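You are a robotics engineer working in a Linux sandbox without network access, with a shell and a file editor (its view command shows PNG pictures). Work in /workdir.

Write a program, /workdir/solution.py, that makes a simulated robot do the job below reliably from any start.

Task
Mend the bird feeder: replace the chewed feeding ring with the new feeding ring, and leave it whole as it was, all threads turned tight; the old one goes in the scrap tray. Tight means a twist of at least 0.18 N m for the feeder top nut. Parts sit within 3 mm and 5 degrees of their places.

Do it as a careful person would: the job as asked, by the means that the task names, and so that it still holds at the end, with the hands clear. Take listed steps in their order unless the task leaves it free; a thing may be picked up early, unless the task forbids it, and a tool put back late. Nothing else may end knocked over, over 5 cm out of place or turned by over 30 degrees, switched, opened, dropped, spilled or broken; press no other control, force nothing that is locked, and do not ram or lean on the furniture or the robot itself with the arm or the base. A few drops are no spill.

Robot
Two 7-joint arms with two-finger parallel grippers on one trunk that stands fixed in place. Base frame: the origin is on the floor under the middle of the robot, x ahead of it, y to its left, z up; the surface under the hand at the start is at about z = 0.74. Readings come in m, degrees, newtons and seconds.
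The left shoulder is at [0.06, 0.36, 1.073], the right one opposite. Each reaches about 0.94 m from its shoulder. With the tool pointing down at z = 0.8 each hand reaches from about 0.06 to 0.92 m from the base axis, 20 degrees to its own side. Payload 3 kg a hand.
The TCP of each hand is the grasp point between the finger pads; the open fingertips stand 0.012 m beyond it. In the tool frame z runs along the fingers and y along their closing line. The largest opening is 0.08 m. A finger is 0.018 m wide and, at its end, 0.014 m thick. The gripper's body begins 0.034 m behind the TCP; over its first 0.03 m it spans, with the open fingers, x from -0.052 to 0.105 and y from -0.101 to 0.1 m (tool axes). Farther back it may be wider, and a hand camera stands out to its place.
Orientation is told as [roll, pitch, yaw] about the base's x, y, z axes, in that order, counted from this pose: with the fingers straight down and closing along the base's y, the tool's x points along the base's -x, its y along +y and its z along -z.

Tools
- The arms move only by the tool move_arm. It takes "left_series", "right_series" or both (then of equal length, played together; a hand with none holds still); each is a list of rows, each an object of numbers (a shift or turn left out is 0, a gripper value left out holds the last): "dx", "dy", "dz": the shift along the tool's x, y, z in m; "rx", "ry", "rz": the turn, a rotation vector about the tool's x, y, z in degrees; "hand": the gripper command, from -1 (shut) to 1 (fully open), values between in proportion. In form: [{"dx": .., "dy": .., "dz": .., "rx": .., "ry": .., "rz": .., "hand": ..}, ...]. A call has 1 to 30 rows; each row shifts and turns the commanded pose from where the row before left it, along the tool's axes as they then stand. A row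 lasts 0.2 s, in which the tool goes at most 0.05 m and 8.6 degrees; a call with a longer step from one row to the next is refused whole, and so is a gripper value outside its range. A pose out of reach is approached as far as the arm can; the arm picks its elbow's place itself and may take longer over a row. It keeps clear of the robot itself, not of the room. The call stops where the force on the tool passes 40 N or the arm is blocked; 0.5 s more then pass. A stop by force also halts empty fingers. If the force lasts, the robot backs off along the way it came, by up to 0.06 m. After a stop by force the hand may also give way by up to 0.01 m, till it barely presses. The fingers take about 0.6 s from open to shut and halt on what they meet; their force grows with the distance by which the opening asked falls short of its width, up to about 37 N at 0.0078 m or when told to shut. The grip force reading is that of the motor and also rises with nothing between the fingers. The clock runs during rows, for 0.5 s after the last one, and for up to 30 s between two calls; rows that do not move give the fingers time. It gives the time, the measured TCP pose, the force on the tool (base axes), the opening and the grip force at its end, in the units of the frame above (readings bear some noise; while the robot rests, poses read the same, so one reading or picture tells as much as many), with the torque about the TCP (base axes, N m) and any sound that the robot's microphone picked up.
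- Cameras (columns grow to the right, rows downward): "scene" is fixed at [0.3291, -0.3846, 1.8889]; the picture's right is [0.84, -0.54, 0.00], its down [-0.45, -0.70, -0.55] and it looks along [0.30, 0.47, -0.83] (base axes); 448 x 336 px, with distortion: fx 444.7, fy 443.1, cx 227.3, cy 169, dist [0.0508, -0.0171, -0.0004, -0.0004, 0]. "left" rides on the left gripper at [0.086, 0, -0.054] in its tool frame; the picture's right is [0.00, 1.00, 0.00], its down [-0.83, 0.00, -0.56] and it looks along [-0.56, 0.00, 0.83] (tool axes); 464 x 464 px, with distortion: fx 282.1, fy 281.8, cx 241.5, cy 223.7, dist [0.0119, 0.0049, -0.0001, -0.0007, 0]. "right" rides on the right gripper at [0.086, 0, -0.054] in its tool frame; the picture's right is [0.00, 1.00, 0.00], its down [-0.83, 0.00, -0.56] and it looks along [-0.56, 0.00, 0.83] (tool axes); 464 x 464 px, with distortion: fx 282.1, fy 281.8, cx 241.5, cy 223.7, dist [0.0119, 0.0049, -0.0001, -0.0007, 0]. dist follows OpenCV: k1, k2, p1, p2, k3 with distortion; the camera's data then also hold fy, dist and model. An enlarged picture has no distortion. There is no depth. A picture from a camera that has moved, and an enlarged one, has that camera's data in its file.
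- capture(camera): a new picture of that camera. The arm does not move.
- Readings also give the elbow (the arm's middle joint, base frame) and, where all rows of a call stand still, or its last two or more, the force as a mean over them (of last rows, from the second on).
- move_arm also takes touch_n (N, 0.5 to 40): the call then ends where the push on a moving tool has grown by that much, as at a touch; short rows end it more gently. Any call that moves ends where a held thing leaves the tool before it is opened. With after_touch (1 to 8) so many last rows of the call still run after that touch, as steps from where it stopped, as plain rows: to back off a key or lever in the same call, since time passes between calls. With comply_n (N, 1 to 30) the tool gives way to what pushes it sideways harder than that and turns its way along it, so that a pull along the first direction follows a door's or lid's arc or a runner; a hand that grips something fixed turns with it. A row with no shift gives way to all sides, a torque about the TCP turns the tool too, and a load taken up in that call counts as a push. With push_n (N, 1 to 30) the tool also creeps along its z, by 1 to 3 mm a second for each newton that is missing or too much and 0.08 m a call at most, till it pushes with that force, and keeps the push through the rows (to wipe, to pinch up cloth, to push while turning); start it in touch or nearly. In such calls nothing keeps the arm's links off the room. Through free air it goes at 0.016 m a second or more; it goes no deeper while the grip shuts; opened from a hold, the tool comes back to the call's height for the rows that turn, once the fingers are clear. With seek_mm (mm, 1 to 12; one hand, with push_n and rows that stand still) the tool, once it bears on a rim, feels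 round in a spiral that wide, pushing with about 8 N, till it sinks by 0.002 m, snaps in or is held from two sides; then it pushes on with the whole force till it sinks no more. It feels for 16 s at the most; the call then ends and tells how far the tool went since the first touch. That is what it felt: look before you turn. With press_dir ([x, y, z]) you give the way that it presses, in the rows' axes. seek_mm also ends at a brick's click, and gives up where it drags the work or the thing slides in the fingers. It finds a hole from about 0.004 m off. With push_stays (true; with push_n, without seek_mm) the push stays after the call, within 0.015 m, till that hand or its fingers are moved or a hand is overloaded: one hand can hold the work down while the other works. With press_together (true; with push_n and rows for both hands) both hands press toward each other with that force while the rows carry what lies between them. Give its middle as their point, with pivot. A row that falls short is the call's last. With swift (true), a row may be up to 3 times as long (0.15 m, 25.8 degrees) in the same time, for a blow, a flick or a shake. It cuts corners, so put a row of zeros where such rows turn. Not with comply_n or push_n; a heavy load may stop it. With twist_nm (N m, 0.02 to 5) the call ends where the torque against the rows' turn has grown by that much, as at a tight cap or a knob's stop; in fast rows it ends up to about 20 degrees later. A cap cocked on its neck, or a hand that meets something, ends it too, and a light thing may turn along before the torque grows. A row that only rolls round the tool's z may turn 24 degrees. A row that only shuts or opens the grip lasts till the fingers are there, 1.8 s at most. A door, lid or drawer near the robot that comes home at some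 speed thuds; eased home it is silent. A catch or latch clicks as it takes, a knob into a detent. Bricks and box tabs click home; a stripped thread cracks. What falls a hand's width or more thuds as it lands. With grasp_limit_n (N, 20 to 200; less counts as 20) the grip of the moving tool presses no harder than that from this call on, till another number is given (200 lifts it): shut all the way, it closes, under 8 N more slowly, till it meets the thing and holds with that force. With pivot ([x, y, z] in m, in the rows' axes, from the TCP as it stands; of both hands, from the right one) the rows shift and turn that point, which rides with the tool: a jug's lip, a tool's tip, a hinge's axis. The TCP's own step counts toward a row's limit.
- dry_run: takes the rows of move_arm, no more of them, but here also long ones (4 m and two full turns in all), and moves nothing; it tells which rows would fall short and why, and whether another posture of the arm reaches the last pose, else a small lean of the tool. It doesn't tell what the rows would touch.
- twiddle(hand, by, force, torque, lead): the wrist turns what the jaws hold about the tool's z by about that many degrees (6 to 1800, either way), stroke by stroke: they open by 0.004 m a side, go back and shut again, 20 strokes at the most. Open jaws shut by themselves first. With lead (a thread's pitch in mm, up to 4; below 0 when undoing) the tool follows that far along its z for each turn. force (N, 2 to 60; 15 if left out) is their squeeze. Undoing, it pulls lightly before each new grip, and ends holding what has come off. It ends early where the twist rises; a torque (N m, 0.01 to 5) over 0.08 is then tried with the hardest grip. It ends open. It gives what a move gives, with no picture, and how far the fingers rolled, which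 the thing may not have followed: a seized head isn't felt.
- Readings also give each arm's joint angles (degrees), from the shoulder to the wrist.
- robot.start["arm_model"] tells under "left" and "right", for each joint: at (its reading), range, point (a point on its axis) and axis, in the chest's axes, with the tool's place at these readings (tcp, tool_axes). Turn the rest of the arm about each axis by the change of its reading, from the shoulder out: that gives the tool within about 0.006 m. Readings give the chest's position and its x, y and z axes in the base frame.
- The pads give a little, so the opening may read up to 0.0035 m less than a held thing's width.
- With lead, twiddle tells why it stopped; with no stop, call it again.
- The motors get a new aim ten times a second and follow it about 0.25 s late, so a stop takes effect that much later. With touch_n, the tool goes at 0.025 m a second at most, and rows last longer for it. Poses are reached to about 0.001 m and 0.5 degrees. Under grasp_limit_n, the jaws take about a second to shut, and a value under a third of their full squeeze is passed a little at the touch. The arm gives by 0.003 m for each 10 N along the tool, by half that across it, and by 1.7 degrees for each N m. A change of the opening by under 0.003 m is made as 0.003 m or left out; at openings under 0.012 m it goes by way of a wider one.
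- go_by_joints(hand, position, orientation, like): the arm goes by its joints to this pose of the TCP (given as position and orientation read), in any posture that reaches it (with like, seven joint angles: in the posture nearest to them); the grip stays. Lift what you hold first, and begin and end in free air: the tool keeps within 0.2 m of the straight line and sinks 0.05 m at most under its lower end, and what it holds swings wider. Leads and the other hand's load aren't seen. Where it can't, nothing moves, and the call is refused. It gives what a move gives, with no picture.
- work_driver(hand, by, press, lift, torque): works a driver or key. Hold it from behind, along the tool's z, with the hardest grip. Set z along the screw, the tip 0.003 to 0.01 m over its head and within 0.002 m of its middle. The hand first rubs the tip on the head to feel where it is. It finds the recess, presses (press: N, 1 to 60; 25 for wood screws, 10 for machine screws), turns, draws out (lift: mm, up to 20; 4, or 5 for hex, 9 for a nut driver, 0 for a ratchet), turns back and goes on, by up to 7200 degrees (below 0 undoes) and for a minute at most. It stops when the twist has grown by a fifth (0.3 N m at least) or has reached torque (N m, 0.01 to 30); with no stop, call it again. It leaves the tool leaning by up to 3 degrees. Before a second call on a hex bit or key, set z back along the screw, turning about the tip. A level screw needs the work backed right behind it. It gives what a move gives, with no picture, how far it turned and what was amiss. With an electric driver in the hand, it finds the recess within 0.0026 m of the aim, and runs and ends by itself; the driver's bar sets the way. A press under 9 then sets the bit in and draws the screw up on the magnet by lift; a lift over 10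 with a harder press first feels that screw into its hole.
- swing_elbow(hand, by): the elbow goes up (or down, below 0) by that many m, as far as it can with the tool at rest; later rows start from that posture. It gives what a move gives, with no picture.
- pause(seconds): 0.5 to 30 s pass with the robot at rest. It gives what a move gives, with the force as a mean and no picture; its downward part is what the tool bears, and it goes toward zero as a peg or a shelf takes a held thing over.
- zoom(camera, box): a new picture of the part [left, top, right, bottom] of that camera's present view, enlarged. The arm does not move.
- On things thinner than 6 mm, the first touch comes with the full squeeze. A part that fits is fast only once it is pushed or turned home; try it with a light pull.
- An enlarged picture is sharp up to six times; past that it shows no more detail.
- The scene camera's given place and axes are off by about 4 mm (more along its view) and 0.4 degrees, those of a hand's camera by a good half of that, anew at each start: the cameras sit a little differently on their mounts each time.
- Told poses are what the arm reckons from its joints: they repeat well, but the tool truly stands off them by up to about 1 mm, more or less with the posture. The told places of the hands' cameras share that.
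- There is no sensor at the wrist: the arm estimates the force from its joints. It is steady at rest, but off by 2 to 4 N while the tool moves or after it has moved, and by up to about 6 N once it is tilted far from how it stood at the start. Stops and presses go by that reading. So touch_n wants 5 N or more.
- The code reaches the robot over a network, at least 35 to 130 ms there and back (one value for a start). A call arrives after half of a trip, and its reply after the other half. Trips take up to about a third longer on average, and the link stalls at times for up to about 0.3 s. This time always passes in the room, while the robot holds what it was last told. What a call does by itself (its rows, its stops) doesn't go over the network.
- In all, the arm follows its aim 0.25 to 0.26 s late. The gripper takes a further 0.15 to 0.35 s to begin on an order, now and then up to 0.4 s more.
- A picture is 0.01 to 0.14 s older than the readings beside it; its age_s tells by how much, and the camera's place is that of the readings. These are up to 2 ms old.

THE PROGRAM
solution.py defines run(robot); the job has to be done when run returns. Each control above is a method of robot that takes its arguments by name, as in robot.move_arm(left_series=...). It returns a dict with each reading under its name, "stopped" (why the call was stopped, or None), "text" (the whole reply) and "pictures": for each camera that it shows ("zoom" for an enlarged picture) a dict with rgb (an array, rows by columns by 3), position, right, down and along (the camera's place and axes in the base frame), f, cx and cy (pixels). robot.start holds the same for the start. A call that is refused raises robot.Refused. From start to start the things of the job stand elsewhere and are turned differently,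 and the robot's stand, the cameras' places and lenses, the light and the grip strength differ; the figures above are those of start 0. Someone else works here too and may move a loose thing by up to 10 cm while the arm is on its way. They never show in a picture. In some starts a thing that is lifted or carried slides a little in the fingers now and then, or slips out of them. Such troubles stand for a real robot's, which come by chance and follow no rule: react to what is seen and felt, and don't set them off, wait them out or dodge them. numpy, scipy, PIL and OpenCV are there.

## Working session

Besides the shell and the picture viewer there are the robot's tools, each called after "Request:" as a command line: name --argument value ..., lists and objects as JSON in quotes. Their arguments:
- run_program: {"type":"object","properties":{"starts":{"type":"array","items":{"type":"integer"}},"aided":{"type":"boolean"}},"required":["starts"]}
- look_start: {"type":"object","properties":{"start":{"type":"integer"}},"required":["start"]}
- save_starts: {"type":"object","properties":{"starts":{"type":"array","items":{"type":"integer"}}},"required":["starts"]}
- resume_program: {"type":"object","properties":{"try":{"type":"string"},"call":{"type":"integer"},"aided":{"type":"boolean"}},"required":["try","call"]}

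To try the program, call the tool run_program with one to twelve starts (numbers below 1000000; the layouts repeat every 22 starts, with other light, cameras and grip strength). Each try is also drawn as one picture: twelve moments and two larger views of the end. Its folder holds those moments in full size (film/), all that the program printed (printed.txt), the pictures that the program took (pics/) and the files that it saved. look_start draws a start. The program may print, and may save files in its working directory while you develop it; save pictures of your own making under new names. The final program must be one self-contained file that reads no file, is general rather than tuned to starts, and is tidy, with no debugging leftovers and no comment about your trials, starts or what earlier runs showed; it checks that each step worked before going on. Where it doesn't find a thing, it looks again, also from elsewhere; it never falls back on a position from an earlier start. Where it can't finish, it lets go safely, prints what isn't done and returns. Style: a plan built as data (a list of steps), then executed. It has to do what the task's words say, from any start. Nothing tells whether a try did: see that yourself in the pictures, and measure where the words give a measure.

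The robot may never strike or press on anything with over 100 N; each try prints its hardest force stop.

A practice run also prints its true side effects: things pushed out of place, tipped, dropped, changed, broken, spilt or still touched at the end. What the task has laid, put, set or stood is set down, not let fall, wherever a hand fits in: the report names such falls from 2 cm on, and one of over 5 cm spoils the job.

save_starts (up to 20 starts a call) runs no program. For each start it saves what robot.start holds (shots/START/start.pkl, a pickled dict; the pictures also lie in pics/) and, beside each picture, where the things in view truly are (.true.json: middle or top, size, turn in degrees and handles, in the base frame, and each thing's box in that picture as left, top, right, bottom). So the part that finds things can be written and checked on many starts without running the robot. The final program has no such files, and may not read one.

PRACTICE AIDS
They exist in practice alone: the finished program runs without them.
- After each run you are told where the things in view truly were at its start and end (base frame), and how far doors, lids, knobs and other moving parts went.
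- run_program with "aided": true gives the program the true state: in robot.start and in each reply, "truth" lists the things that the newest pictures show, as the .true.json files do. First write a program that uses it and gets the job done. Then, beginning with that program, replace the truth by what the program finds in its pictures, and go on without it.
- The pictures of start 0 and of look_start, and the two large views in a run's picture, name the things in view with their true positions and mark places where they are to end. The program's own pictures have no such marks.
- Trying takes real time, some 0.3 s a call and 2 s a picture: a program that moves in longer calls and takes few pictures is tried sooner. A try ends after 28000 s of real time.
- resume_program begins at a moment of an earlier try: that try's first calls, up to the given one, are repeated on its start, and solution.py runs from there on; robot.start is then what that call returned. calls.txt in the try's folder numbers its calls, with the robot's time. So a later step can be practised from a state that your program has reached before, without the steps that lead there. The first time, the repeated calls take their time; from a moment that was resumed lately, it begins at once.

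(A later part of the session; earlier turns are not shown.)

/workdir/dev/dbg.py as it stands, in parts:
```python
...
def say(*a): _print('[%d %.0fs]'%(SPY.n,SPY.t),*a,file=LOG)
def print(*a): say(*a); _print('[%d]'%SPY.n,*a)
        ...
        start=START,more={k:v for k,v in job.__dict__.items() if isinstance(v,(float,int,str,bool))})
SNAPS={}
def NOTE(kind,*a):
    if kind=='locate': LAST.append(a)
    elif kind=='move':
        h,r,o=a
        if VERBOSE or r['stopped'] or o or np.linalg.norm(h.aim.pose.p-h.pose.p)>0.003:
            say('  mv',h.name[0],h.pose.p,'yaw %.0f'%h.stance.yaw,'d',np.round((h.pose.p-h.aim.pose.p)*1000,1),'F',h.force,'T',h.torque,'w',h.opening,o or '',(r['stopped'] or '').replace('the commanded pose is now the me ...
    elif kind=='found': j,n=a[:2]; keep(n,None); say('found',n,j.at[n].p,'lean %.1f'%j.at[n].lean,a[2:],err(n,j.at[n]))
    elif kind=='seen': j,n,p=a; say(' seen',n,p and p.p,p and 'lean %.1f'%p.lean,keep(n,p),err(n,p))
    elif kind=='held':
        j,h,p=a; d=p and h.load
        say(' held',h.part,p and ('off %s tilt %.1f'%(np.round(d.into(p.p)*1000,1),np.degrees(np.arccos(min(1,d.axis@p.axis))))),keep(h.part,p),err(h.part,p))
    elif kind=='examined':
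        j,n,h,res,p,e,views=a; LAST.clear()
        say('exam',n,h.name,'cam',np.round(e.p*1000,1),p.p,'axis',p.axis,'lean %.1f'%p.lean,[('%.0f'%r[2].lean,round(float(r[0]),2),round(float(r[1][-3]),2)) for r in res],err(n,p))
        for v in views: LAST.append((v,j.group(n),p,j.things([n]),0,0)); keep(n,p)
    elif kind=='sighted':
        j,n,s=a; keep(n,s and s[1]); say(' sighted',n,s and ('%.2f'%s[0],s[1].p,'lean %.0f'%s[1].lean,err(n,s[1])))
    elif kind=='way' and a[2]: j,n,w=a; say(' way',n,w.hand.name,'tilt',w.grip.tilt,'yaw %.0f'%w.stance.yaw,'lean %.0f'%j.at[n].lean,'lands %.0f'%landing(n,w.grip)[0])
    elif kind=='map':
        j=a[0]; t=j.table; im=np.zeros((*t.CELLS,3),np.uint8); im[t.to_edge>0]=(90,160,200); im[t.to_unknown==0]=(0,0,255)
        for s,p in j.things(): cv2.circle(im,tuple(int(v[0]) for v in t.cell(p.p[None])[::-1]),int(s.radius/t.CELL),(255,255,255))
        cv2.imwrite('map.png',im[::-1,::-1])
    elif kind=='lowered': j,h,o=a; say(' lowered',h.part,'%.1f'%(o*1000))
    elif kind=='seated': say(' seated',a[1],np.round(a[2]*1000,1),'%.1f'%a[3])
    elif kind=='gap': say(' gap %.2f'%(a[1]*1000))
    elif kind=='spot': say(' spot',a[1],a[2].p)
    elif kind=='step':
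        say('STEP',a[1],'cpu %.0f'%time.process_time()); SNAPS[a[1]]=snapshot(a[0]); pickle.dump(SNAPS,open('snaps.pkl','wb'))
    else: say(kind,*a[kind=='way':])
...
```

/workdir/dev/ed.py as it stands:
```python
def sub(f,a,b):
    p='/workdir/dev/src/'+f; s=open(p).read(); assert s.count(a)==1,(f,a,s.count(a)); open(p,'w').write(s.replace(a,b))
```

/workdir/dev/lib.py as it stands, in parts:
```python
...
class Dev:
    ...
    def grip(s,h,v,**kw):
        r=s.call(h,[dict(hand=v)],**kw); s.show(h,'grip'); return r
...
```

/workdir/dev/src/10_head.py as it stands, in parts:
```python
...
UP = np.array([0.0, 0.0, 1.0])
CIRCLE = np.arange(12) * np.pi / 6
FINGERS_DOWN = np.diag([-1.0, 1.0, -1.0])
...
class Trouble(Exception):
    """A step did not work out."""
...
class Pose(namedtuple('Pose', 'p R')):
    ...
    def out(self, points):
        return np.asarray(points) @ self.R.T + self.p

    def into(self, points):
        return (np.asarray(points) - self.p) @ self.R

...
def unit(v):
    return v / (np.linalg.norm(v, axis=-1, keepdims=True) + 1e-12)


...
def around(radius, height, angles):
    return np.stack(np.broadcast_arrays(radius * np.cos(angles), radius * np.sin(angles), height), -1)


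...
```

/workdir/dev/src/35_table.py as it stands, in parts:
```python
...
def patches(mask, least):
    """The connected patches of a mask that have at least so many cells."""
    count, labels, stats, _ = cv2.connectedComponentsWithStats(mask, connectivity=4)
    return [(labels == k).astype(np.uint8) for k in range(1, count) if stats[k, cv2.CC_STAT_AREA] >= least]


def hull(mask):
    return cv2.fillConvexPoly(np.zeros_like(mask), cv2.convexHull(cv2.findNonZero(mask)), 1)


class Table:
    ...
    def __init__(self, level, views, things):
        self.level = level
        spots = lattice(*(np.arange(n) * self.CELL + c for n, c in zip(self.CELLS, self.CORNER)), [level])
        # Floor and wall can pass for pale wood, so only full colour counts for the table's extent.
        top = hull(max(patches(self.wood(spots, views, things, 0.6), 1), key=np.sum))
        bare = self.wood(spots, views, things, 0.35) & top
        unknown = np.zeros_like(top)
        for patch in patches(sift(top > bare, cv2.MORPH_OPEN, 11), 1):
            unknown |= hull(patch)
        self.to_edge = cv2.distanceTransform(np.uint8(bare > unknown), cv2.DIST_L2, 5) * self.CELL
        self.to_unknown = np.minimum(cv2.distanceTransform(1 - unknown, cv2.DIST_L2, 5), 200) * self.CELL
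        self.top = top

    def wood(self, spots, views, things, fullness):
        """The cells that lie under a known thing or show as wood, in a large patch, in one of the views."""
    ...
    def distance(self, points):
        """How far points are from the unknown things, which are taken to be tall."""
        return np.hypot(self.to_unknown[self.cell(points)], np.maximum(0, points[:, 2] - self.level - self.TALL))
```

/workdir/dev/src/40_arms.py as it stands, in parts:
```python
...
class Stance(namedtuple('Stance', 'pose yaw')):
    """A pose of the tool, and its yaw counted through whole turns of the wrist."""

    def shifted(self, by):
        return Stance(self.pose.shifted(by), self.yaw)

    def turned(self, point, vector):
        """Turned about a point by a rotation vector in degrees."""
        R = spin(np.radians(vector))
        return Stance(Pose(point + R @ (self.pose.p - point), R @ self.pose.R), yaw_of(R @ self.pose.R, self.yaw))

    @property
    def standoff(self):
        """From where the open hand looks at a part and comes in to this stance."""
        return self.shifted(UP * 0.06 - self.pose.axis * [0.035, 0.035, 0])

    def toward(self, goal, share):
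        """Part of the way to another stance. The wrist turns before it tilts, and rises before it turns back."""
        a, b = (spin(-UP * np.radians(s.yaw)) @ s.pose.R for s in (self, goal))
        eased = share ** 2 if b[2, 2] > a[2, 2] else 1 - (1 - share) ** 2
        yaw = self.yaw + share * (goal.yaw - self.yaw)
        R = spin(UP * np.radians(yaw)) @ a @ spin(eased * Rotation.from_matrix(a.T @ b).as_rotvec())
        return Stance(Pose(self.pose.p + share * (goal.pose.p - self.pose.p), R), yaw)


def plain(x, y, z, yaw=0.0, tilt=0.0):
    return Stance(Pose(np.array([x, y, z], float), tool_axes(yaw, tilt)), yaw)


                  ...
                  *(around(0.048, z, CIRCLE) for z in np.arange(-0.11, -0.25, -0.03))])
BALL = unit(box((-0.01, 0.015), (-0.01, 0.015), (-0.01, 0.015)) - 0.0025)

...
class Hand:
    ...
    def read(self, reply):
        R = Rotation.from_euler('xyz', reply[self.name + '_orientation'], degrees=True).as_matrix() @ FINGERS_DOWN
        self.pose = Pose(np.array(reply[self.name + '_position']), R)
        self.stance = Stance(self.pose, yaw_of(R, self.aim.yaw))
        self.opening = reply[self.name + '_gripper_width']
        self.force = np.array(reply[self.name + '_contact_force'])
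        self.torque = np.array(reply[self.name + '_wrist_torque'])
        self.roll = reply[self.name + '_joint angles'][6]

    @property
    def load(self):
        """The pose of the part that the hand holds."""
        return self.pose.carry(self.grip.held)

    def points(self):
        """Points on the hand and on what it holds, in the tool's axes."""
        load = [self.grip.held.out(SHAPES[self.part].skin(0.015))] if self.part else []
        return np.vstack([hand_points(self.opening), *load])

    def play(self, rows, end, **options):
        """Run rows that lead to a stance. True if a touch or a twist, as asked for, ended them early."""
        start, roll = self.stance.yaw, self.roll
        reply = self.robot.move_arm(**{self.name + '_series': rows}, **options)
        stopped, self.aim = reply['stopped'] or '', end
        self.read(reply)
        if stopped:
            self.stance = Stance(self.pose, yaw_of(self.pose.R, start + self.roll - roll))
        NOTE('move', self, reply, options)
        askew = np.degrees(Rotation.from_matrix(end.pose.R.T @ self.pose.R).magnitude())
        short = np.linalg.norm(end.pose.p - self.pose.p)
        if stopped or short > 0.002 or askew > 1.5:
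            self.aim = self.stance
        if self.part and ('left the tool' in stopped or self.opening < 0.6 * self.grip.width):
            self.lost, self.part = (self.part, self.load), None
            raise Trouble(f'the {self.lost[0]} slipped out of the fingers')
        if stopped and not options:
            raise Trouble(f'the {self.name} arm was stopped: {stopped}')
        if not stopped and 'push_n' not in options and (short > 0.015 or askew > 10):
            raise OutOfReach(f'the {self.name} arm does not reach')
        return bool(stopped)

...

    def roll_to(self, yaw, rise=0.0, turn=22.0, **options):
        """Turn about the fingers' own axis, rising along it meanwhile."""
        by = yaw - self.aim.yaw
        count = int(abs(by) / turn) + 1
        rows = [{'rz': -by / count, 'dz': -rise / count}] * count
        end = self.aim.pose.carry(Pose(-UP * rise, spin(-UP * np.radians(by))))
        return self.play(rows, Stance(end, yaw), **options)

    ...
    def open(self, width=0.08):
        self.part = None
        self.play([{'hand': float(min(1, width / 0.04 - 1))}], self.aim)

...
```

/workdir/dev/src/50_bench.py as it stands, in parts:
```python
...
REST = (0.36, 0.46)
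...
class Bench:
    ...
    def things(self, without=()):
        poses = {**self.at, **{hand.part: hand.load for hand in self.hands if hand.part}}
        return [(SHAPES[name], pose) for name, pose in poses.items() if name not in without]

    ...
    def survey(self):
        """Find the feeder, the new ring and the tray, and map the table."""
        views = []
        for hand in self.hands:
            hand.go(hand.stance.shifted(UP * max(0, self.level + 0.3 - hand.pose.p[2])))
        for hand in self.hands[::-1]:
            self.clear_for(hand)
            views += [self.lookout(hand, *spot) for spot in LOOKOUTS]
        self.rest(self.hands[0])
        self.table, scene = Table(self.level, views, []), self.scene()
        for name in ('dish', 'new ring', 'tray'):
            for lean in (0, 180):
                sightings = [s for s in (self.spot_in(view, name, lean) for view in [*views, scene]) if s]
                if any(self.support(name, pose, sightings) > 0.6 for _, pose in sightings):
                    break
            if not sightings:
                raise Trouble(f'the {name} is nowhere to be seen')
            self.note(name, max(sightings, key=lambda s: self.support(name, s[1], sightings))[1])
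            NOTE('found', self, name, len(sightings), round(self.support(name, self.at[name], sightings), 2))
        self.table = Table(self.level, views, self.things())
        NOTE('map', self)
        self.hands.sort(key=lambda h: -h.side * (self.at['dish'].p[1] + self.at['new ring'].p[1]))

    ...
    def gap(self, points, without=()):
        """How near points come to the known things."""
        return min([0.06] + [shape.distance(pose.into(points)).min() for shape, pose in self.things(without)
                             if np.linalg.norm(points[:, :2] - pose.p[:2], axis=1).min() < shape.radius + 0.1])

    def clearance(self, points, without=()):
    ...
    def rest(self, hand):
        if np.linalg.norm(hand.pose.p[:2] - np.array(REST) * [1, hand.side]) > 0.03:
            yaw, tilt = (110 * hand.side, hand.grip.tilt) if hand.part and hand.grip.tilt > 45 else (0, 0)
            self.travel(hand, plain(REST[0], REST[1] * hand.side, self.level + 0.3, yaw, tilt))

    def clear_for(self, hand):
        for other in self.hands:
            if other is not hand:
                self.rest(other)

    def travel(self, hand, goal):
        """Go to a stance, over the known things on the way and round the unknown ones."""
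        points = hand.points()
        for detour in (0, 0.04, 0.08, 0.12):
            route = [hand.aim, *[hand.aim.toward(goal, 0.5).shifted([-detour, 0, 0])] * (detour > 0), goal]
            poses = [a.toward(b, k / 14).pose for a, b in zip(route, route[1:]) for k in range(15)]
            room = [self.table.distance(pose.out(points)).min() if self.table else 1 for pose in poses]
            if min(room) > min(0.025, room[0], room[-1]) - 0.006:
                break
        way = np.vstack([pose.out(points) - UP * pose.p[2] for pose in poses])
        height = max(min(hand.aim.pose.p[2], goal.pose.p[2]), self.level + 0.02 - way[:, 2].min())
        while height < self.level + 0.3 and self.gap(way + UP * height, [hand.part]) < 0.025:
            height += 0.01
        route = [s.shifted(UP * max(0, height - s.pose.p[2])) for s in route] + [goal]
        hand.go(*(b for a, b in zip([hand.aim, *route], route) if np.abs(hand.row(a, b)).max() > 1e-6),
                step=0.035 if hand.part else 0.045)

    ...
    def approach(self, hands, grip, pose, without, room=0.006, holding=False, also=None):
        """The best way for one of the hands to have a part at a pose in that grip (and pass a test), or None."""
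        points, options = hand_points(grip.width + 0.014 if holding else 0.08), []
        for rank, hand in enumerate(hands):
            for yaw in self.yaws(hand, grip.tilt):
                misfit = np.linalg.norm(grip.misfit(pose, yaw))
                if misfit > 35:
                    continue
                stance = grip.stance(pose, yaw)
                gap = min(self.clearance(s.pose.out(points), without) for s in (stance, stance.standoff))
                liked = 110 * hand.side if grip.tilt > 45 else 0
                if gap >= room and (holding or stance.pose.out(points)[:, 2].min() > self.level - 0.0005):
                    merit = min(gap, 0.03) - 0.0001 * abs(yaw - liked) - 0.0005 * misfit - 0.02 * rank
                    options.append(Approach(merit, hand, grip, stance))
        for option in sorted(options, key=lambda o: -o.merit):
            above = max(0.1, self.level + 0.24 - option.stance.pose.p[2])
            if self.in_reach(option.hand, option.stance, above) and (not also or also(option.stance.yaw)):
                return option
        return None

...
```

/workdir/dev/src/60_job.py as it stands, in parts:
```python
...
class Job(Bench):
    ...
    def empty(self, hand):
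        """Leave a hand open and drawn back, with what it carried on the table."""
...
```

View /workdir/dev/m.png

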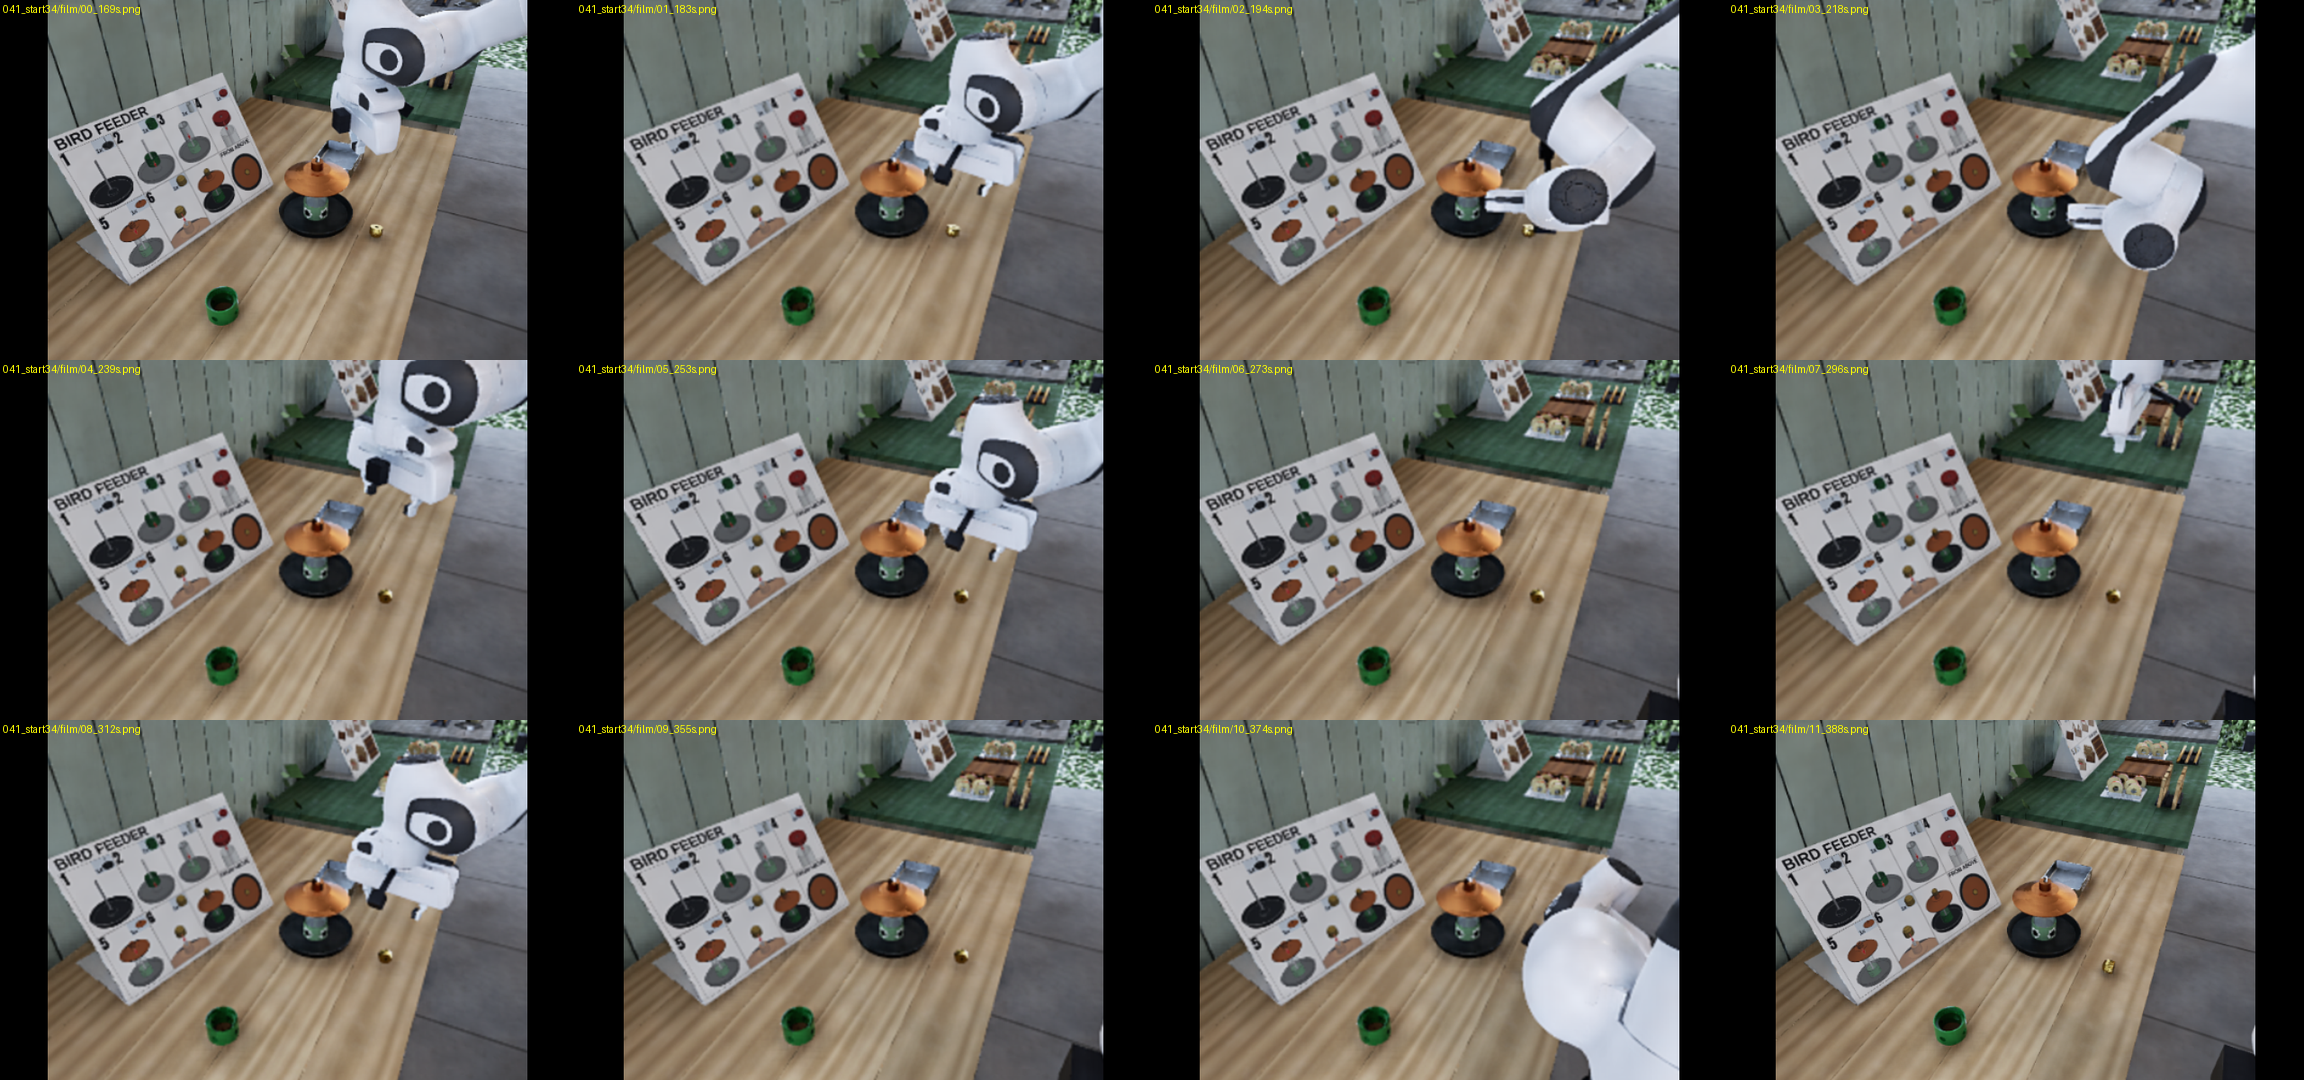

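```bash
cd /workdir; cat > solution.py <<'E'
import numpy as np
def show(t,r): print(t,r['left_position'],r['left_orientation'],r['left_joint angles'],r['left_elbow'],r.get('stopped'),r['clock'])
def run(robot):
    show('start',robot.start)
    r=robot.swing_elbow(hand='left',by=0.3); show('swung',r); print(r['text'][:600])
    r=robot.swing_elbow(hand='left',by=0.3); show('swung',r); print(r['text'][:600])
    r=robot.move_arm(left_series=[{'dx':-0.029,'dy':-0.009,'dz':-0.009}]*2+[{}]); show('moved',r)
    r=robot.swing_elbow(hand='right',by=0.3); print(robot.start['right_elbow'],r['right_elbow'],r['text'][:600])
E
```

```text
(no output)
```

Request:
resume_program --try "041_start34" --call 177 --aided true

```text
start 34: the program ran to its end; ended at 387 s after 4 calls; force stops 0; side effects: none; picture: runs/042_start34/film.png
truly, at the start (base frame, m): bird feeder dish middle [0.723, -0.044, 0.821], turned -114.0 degrees; new feeding ring middle [0.774, 0.275, 0.758], turned -87.0 degrees; seed tube middle [0.723, -0.044, 0.816], turned -114.0 degrees; feeder roof middle [0.723, -0.044, 0.868], turned -114.0 degrees; feeder top nut middle [0.723, -0.044, 0.902], turned -114.0 degrees; chewed feeding ring middle [0.723, -0.044, 0.766], turned -114.0 degrees; feeder scrap top [0.75, -0.28, 0.744], turned -90.0 degrees
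truly, at the end (base frame, m): bird feeder dish middle [0.723, -0.043, 0.821], turned -112.0 degrees; new feeding ring middle [0.774, 0.275, 0.758], turned -87.0 degrees; seed tube middle [0.724, -0.043, 0.816], turned -113.0 degrees; feeder roof middle [0.724, -0.043, 0.868], turned -115.0 degrees; feeder top nut middle [0.559, 0.009, 0.753], turned -90.0 degrees; chewed feeding ring middle [0.724, -0.043, 0.766], turned -113.0 degrees; feeder scrap top [0.75, -0.28, 0.744], turned -90.0 degrees; scrap tray middle [0.75, -0.28, 0.755], turned -90.0 degrees; bird feeder leaflet middle [1.01, 0.07, 0.873], turned -104.0 degrees
start [0.6645, -0.0245, 0.9536] [-0.2, -2.6, 0.5] [163.7, -76.3, -92.9, 81.2, -78.4, 87.9, 65.0] [0.379, 0.3678, 1.143] None 383.4
swung [0.6644, -0.0245, 0.9535] [-0.2, -2.6, 0.5] [163.7, -76.3, -92.9, 81.2, -78.4, 87.9, 65.0] [0.379, 0.3678, 1.143] None 384.3
clock: 384.3
left_position: [0.6644, -0.0245, 0.9535]
left_orientation: [-0.2, -2.6, 0.5]
left_contact_force: [0.5, -1.8, -0.2]
left_wrist_torque: [0.05, -0.16, 0.08]
left_gripper_width: 0.0797
left_grip_force: 0.0
left_joint angles: [163.7, -76.3, -92.9, 81.2, -78.4, 87.9, 65.0]
left_elbow: [0.379, 0.3678, 1.143]
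left hand out of reach, approached as far as the arm can: row 1
right_position: [0.3588, -0.4599, 1.0421]
right_orientation: [0.1, -0.1, -0.3]
right_contact_force: [0.3, -0.5, -2.8]
right_wrist_torque: [-0.05, 0.17, -0.02]
right_gripper_width: 0.08
right_grip_force: 0.2
right_joint a
swung [0.6644, -0.0245, 0.9535] [-0.2, -2.6, 0.5] [163.7, -76.3, -92.9, 81.2, -78.4, 87.9, 65.0] [0.379, 0.3678, 1.143] None 385.2
clock: 385.2
left_position: [0.6644, -0.0245, 0.9535]
left_orientation: [-0.2, -2.6, 0.5]
left_contact_force: [0.5, -1.8, -0.2]
left_wrist_torque: [0.05, -0.15, 0.09]
left_gripper_width: 0.0797
left_grip_force: 0.1
left_joint angles: [163.7, -76.3, -92.9, 81.2, -78.4, 87.9, 65.0]
left_elbow: [0.379, 0.3678, 1.143]
left hand out of reach, approached as far as the arm can: row 1
right_position: [0.3588, -0.4599, 1.0421]
right_orientation: [0.1, -0.1, -0.3]
right_contact_force: [0.3, -0.3, -2.8]
right_wrist_torque: [-0.08, 0.15, -0.02]
right_gripper_width: 0.08
right_grip_force: 0.1
right_joint a
moved [0.6644, -0.0245, 0.9535] [-0.2, -2.6, 0.5] [163.7, -76.3, -92.9, 81.2, -78.4, 87.9, 65.0] [0.379, 0.3678, 1.143] None 386.0
[-0.0139, -0.1701, 1.3279] [-0.0511, -0.2379, 1.3549] clock: 387.3
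left_position: [0.6644, -0.0247, 0.9536]
left_orientation: [-0.2, -2.6, 0.5]
left_contact_force: [0.4, -0.9, -0.1]
left_wrist_torque: [0.13, -0.18, -0.29]
left_gripper_width: 0.0797
left_grip_force: 0.0
left_joint angles: [163.7, -76.4, -93.0, 81.1, -78.4, 87.9, 65.0]
left_elbow: [0.379, 0.367, 1.143]
right_position: [0.3587, -0.4602, 1.0419]
right_orientation: [0.1, -0.1, -0.3]
right_contact_force: [0.4, 0.2, -1.6]
right_wrist_torque: [0.01, 0.07, -0.1]
right_gripper_width: 0.08
right_grip_force: 0.0
right_joint angles: [141.8, 43.8, -160.9, 160.5, 15.0, 62.5, -30.9]
right_elbow:
```

```bash
cd /workdir; cat > solution.py <<'E'
import numpy as np
def show(t,r,h='left'): print(t,r[h+'_position'],r[h+'_orientation'],r[h+'_joint angles'],r[h+'_elbow'],r.get('stopped'),r['clock'])
def run(robot):
    show('start',robot.start); print(robot.start['arm_model']['left']['range'])
    r=robot.move_arm(left_series=[{'dz':-0.04}]*3+[{'dx':0.02,'dy':0.032}]*15+[{}]); show('moved',r)
    like=[-7.3, -28.9, 0.0, 149.5, 0.0, 59.3, -7.2]
    r=robot.go_by_joints(hand='left',position=[0.36,0.46,1.07],orientation=[0,0,0],like=like); show('joints',r); print(r['text'][:900])
    r=robot.go_by_joints(hand='left',position=[0.36,0.46,1.07],orientation=[0,0,0],like=like); show('joints',r)
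    r=robot.go_by_joints(hand='right',position=[0.36,-0.46,1.07],orientation=[0,0,0],like=[35.6, 3.5, 5.0, 118.2, -0.4, 58.2, 40.8]); show('joints',r,'right')
    r=robot.move_arm(left_series=[{'dx':-0.024,'dy':-0.0335}]*15+[{'dz':0.03}]*3+[{}]); show('moved',r)
E
```

```text
(no output)
```

Request:
resume_program --try "041_start34" --call 177 --aided true

```text
start 34: the program ran to its end; ended at 401 s after 5 calls; force stops 0; side effects: none; picture: runs/043_start34/film.png
truly, at the start (base frame, m): bird feeder dish middle [0.723, -0.044, 0.821], turned -114.0 degrees; new feeding ring middle [0.774, 0.275, 0.758], turned -87.0 degrees; seed tube middle [0.723, -0.044, 0.816], turned -114.0 degrees; feeder roof middle [0.723, -0.044, 0.868], turned -114.0 degrees; feeder top nut middle [0.723, -0.044, 0.902], turned -114.0 degrees; chewed feeding ring middle [0.723, -0.044, 0.766], turned -114.0 degrees; feeder scrap top [0.75, -0.28, 0.744], turned -90.0 degrees
truly, at the end (base frame, m): bird feeder dish middle [0.723, -0.043, 0.821], turned -112.0 degrees; new feeding ring middle [0.774, 0.275, 0.758], turned -87.0 degrees; seed tube middle [0.724, -0.043, 0.816], turned -113.0 degrees; feeder roof middle [0.724, -0.043, 0.868], turned -115.0 degrees; feeder top nut middle [0.559, 0.009, 0.753], turned -90.0 degrees; chewed feeding ring middle [0.724, -0.043, 0.766], turned -113.0 degrees; feeder scrap top [0.75, -0.28, 0.744], turned -90.0 degrees; scrap tray middle [0.75, -0.28, 0.755], turned -90.0 degrees; bird feeder leaflet middle [1.01, 0.07, 0.873], turned -104.0 degrees
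start [0.6645, -0.0245, 0.9536] [-0.2, -2.6, 0.5] [163.7, -76.3, -92.9, 81.2, -78.4, 87.9, 65.0] [0.379, 0.3678, 1.143] None 383.4
[[-164.0, 164.0], [-99.0, 99.0], [-164.0, 164.0], [6.0, 174.0], [-164.0, 164.0], [-33.0, 179.0], [-209.0, 119.0]]
moved [0.6645, -0.0231, 0.9753] [-0.2, -2.7, 0.5] [163.7, -74.8, -91.8, 80.5, -77.0, 89.4, 64.5] [0.3762, 0.3671, 1.1529] None 384.2
joints [0.36, 0.4604, 1.0698] [-0.2, -0.2, 0.0] [-18.1, -43.1, -0.5, 157.5, -0.1, 65.5, -18.5] [-0.0882, 0.3119, 1.36] None 390.2
clock: 390.2
left_position: [0.36, 0.4604, 1.0698]
left_orientation: [-0.2, -0.2, 0.0]
left_contact_force: [1.0, -0.6, 0.0]
left_wrist_torque: [0.13, 0.04, -0.02]
left_gripper_width: 0.0797
left_grip_force: 0.1
left_joint angles: [-18.1, -43.1, -0.5, 157.5, -0.1, 65.5, -18.5]
left_elbow: [-0.0882, 0.3119, 1.36]
right_position: [0.3588, -0.46, 1.042]
right_orientation: [0.1, -0.1, -0.3]
right_contact_force: [2.8, -0.5, -1.0]
right_wrist_torque: [0.08, 0.47, -0.06]
right_gripper_width: 0.08
right_grip_force: 0.1
right_joint angles: [124.6, 50.0, -145.0, 159.4, 28.6, 67.6, -42.5]
right_elbow: [-0.0139, -0.1701, 1.3279]
chest position: [0.0001, 0.0001, 1.073]
chest axes: [[1.0, 0.0, -0.0001], [0.0, 1.0, 0.0], [0.0001, 0.0, 1.0]]
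joints [0.36, 0.4602, 1.07] [-0.2, -0.2, -0.1] [-18.1, -43.2, -0.5, 157.5, -0.1, 65.5, -18.4] [-0.0882, 0.3119, 1.36] None 391.0
joints [0.3601, -0.4599, 1.0702] [0.1, -0.2, -0.1] [5.4, -46.3, -21.7, 156.9, -16.7, 68.0, -3.6] [-0.112, -0.4069, 1.347] None 396.2
moved [0.7204, -0.0428, 0.9803] [0.0, 0.0, 0.1] [18.7, 51.6, 23.1, 56.3, -18.5, 75.2, 38.5] [0.3292, 0.2351, 1.21] None 400.8
```

```bash
cd /workdir/dev; cat > p.py <<'E'
from ed import sub
sub('40_arms.py',"""        self.roll = reply[self.name + '_joint angles'][6]
""","""        self.joints = np.array(reply[self.name + '_joint angles'])
""")
sub('40_arms.py',"start, roll = self.stance.yaw, self.roll\n","start, roll = self.stance.yaw, self.joints[6]\n")
sub('40_arms.py',"start + self.roll - roll","start + self.joints[6] - roll")
sub('40_arms.py',"""    def points(self):
        \"\"\"Points on the hand and""","""    @property
    def wound(self):
        \"\"\"Whether the shoulder has wound itself up toward the ends of its joints.\"\"\"
        return np.abs(self.joints[[0, 2]]).max() > 115

    def points(self):
        \"\"\"Points on the hand and""")
sub('40_arms.py',"""    def roll_to(self, yaw""","""    def unwind(self, stance):
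        \"\"\"Swing, high in the free, to a stance in the arm's plain posture.\"\"\"
        turns = Rotation.from_matrix(stance.pose.R @ FINGERS_DOWN).as_euler('xyz', degrees=True)
        like = [0, -30, 0, 150, 0, 60, float(np.clip(stance.yaw, -90, 90))]
        reply = self.robot.go_by_joints(hand=self.name, position=stance.pose.p.tolist(), orientation=turns.tolist(),
                                        like=like)
        self.aim = stance
        self.read(reply)
        self.aim = self.stance
        NOTE('unwound', self.name, self.joints)

    def roll_to(self, yaw""")
sub('40_arms.py',"""BALL = unit(""","""WRIST = np.vstack([around(0.12, z, CIRCLE) for z in (-0.21, -0.3)])
BALL = unit(""")
sub('50_bench.py',"""        \"\"\"How near points come to the known things.\"\"\"
        return min([0.06] + [shape.distance(pose.into(points)).min() for shape, pose in self.things(without)
                             if np.linalg.norm(points[:, :2] - pose.p[:2], axis=1).min() < shape.radius + 0.1])
""","""        \"\"\"How near points come to the known things. Hands come and go from above, so the room under one is taken.\"\"\"
        return min([0.06] + [shape.distance(pose.into(np.maximum(points, [-9, -9, pose.p[2]]))).min()
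                             for shape, pose in self.things(without)
                             if np.linalg.norm(points[:, :2] - pose.p[:2], axis=1).min() < shape.radius + 0.1])
""")
sub('50_bench.py',"""        if np.linalg.norm(hand.pose.p[:2] - np.array(REST) * [1, hand.side]) > 0.03:
            yaw, tilt = (110 * hand.side, hand.grip.tilt) if hand.part and hand.grip.tilt > 45 else (0, 0)
            self.travel(hand, plain(REST[0], REST[1] * hand.side, self.level + 0.3, yaw, tilt))

    def clear_for(self, hand):
        for other in self.hands:
            if other is not hand:
                self.rest(other)
""","""        yaw, tilt = (110 * hand.side, hand.grip.tilt) if hand.part and hand.grip.tilt > 45 else (0, 0)
        stance = plain(REST[0], REST[1] * hand.side, self.level + 0.33, yaw, tilt)
        try:
            if np.linalg.norm(hand.pose.p - stance.pose.p) > 0.03:
                self.travel(hand, stance)
        except OutOfReach:
            if not hand.wound or hand.pose.p[2] < self.level + 0.2:
                raise
        if hand.wound:
            hand.unwind(stance)

    def clear_for(self, hand):
        \"\"\"Draw the other hand back, and this one too if its arm has to unwind.\"\"\"
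        for other in self.hands:
            if other is not hand or other.wound:
                self.rest(other)
""")
sub('50_bench.py',"""        way = np.vstack([pose.out(points) - UP * pose.p[2] for pose in poses])
""","""        way = np.vstack([pose.out(np.vstack([points, WRIST])) - UP * pose.p[2] for pose in poses])
""")
sub('50_bench.py',"""                liked = 110 * hand.side if grip.tilt > 45 else 0
""","""                # A part that stays on its side is laid askew, so that it can be taken again from either end.
                liked = 110 * hand.side if grip.tilt > 45 else 45 if hand.part and hand.load.lean > 70 else 0
""")
sub('35_table.py',"""        top = hull(max(patches(self.wood(spots, views, things, 0.6), 1), key=np.sum))
""","""        wooden = patches(self.wood(spots, views, things, 0.6), 1)
        if not wooden:
            raise Trouble('the table does not show')
        top = hull(max(wooden, key=np.sum))
""")
sub('60_job.py',"""        for hand in self.hands:
            self.empty(hand)
            if hand.lost""","""        for hand in self.hands:
            if hand.wound and hand.pose.p[2] > self.level + 0.2:
                self.rest(hand)
            self.empty(hand)
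            if hand.lost""")
E
python p.py; python - <<'E'
s=open('/workdir/dev/dbg.py').read()
s=s.replace("""        h,r,o=a
""","""        h,r,o=a; JOINTS[h.name].append(h.joints)
""").replace("SNAPS={}","SNAPS={}; JOINTS={'left':[],'right':[]}")
s=s.replace("""        say('STEP',a[1],""","""        for k,v in JOINTS.items():
            if v: say('  joints',k,np.min(v,0).round(),np.max(v,0).round()); v.clear()
        say('STEP',a[1],""")
open('/workdir/dev/dbg.py','w').write(s)
E
grep -n "\.roll\b" src/*.py; ./build.sh dev; python - <<'E'
import pickle
for k in (0,1,2):
    s=pickle.load(open(f'/workdir/shots/{k}/start.pkl','rb')); print(s['left_joint angles'],s['right_joint angles'])
E
```

```text
src/20_shapes.py:19:        self.sides = list(zip(self.section, np.roll(self.section, -1, axis=0)))
[-7.3, -28.9, 0.0, 149.5, 0.0, 59.3, -7.2] [35.6, 3.5, 5.0, 118.2, -0.4, 58.2, 40.8]
[5.3, -29.6, 5.9, 148.2, 3.3, 61.3, 8.8] [12.4, 16.8, 5.4, 102.3, -1.8, 60.9, 18.4]
[-9.8, -9.1, 1.0, 135.6, 0.2, 53.4, -8.9] [31.8, -1.9, 4.2, 126.7, 0.1, 55.1, 36.0]
```

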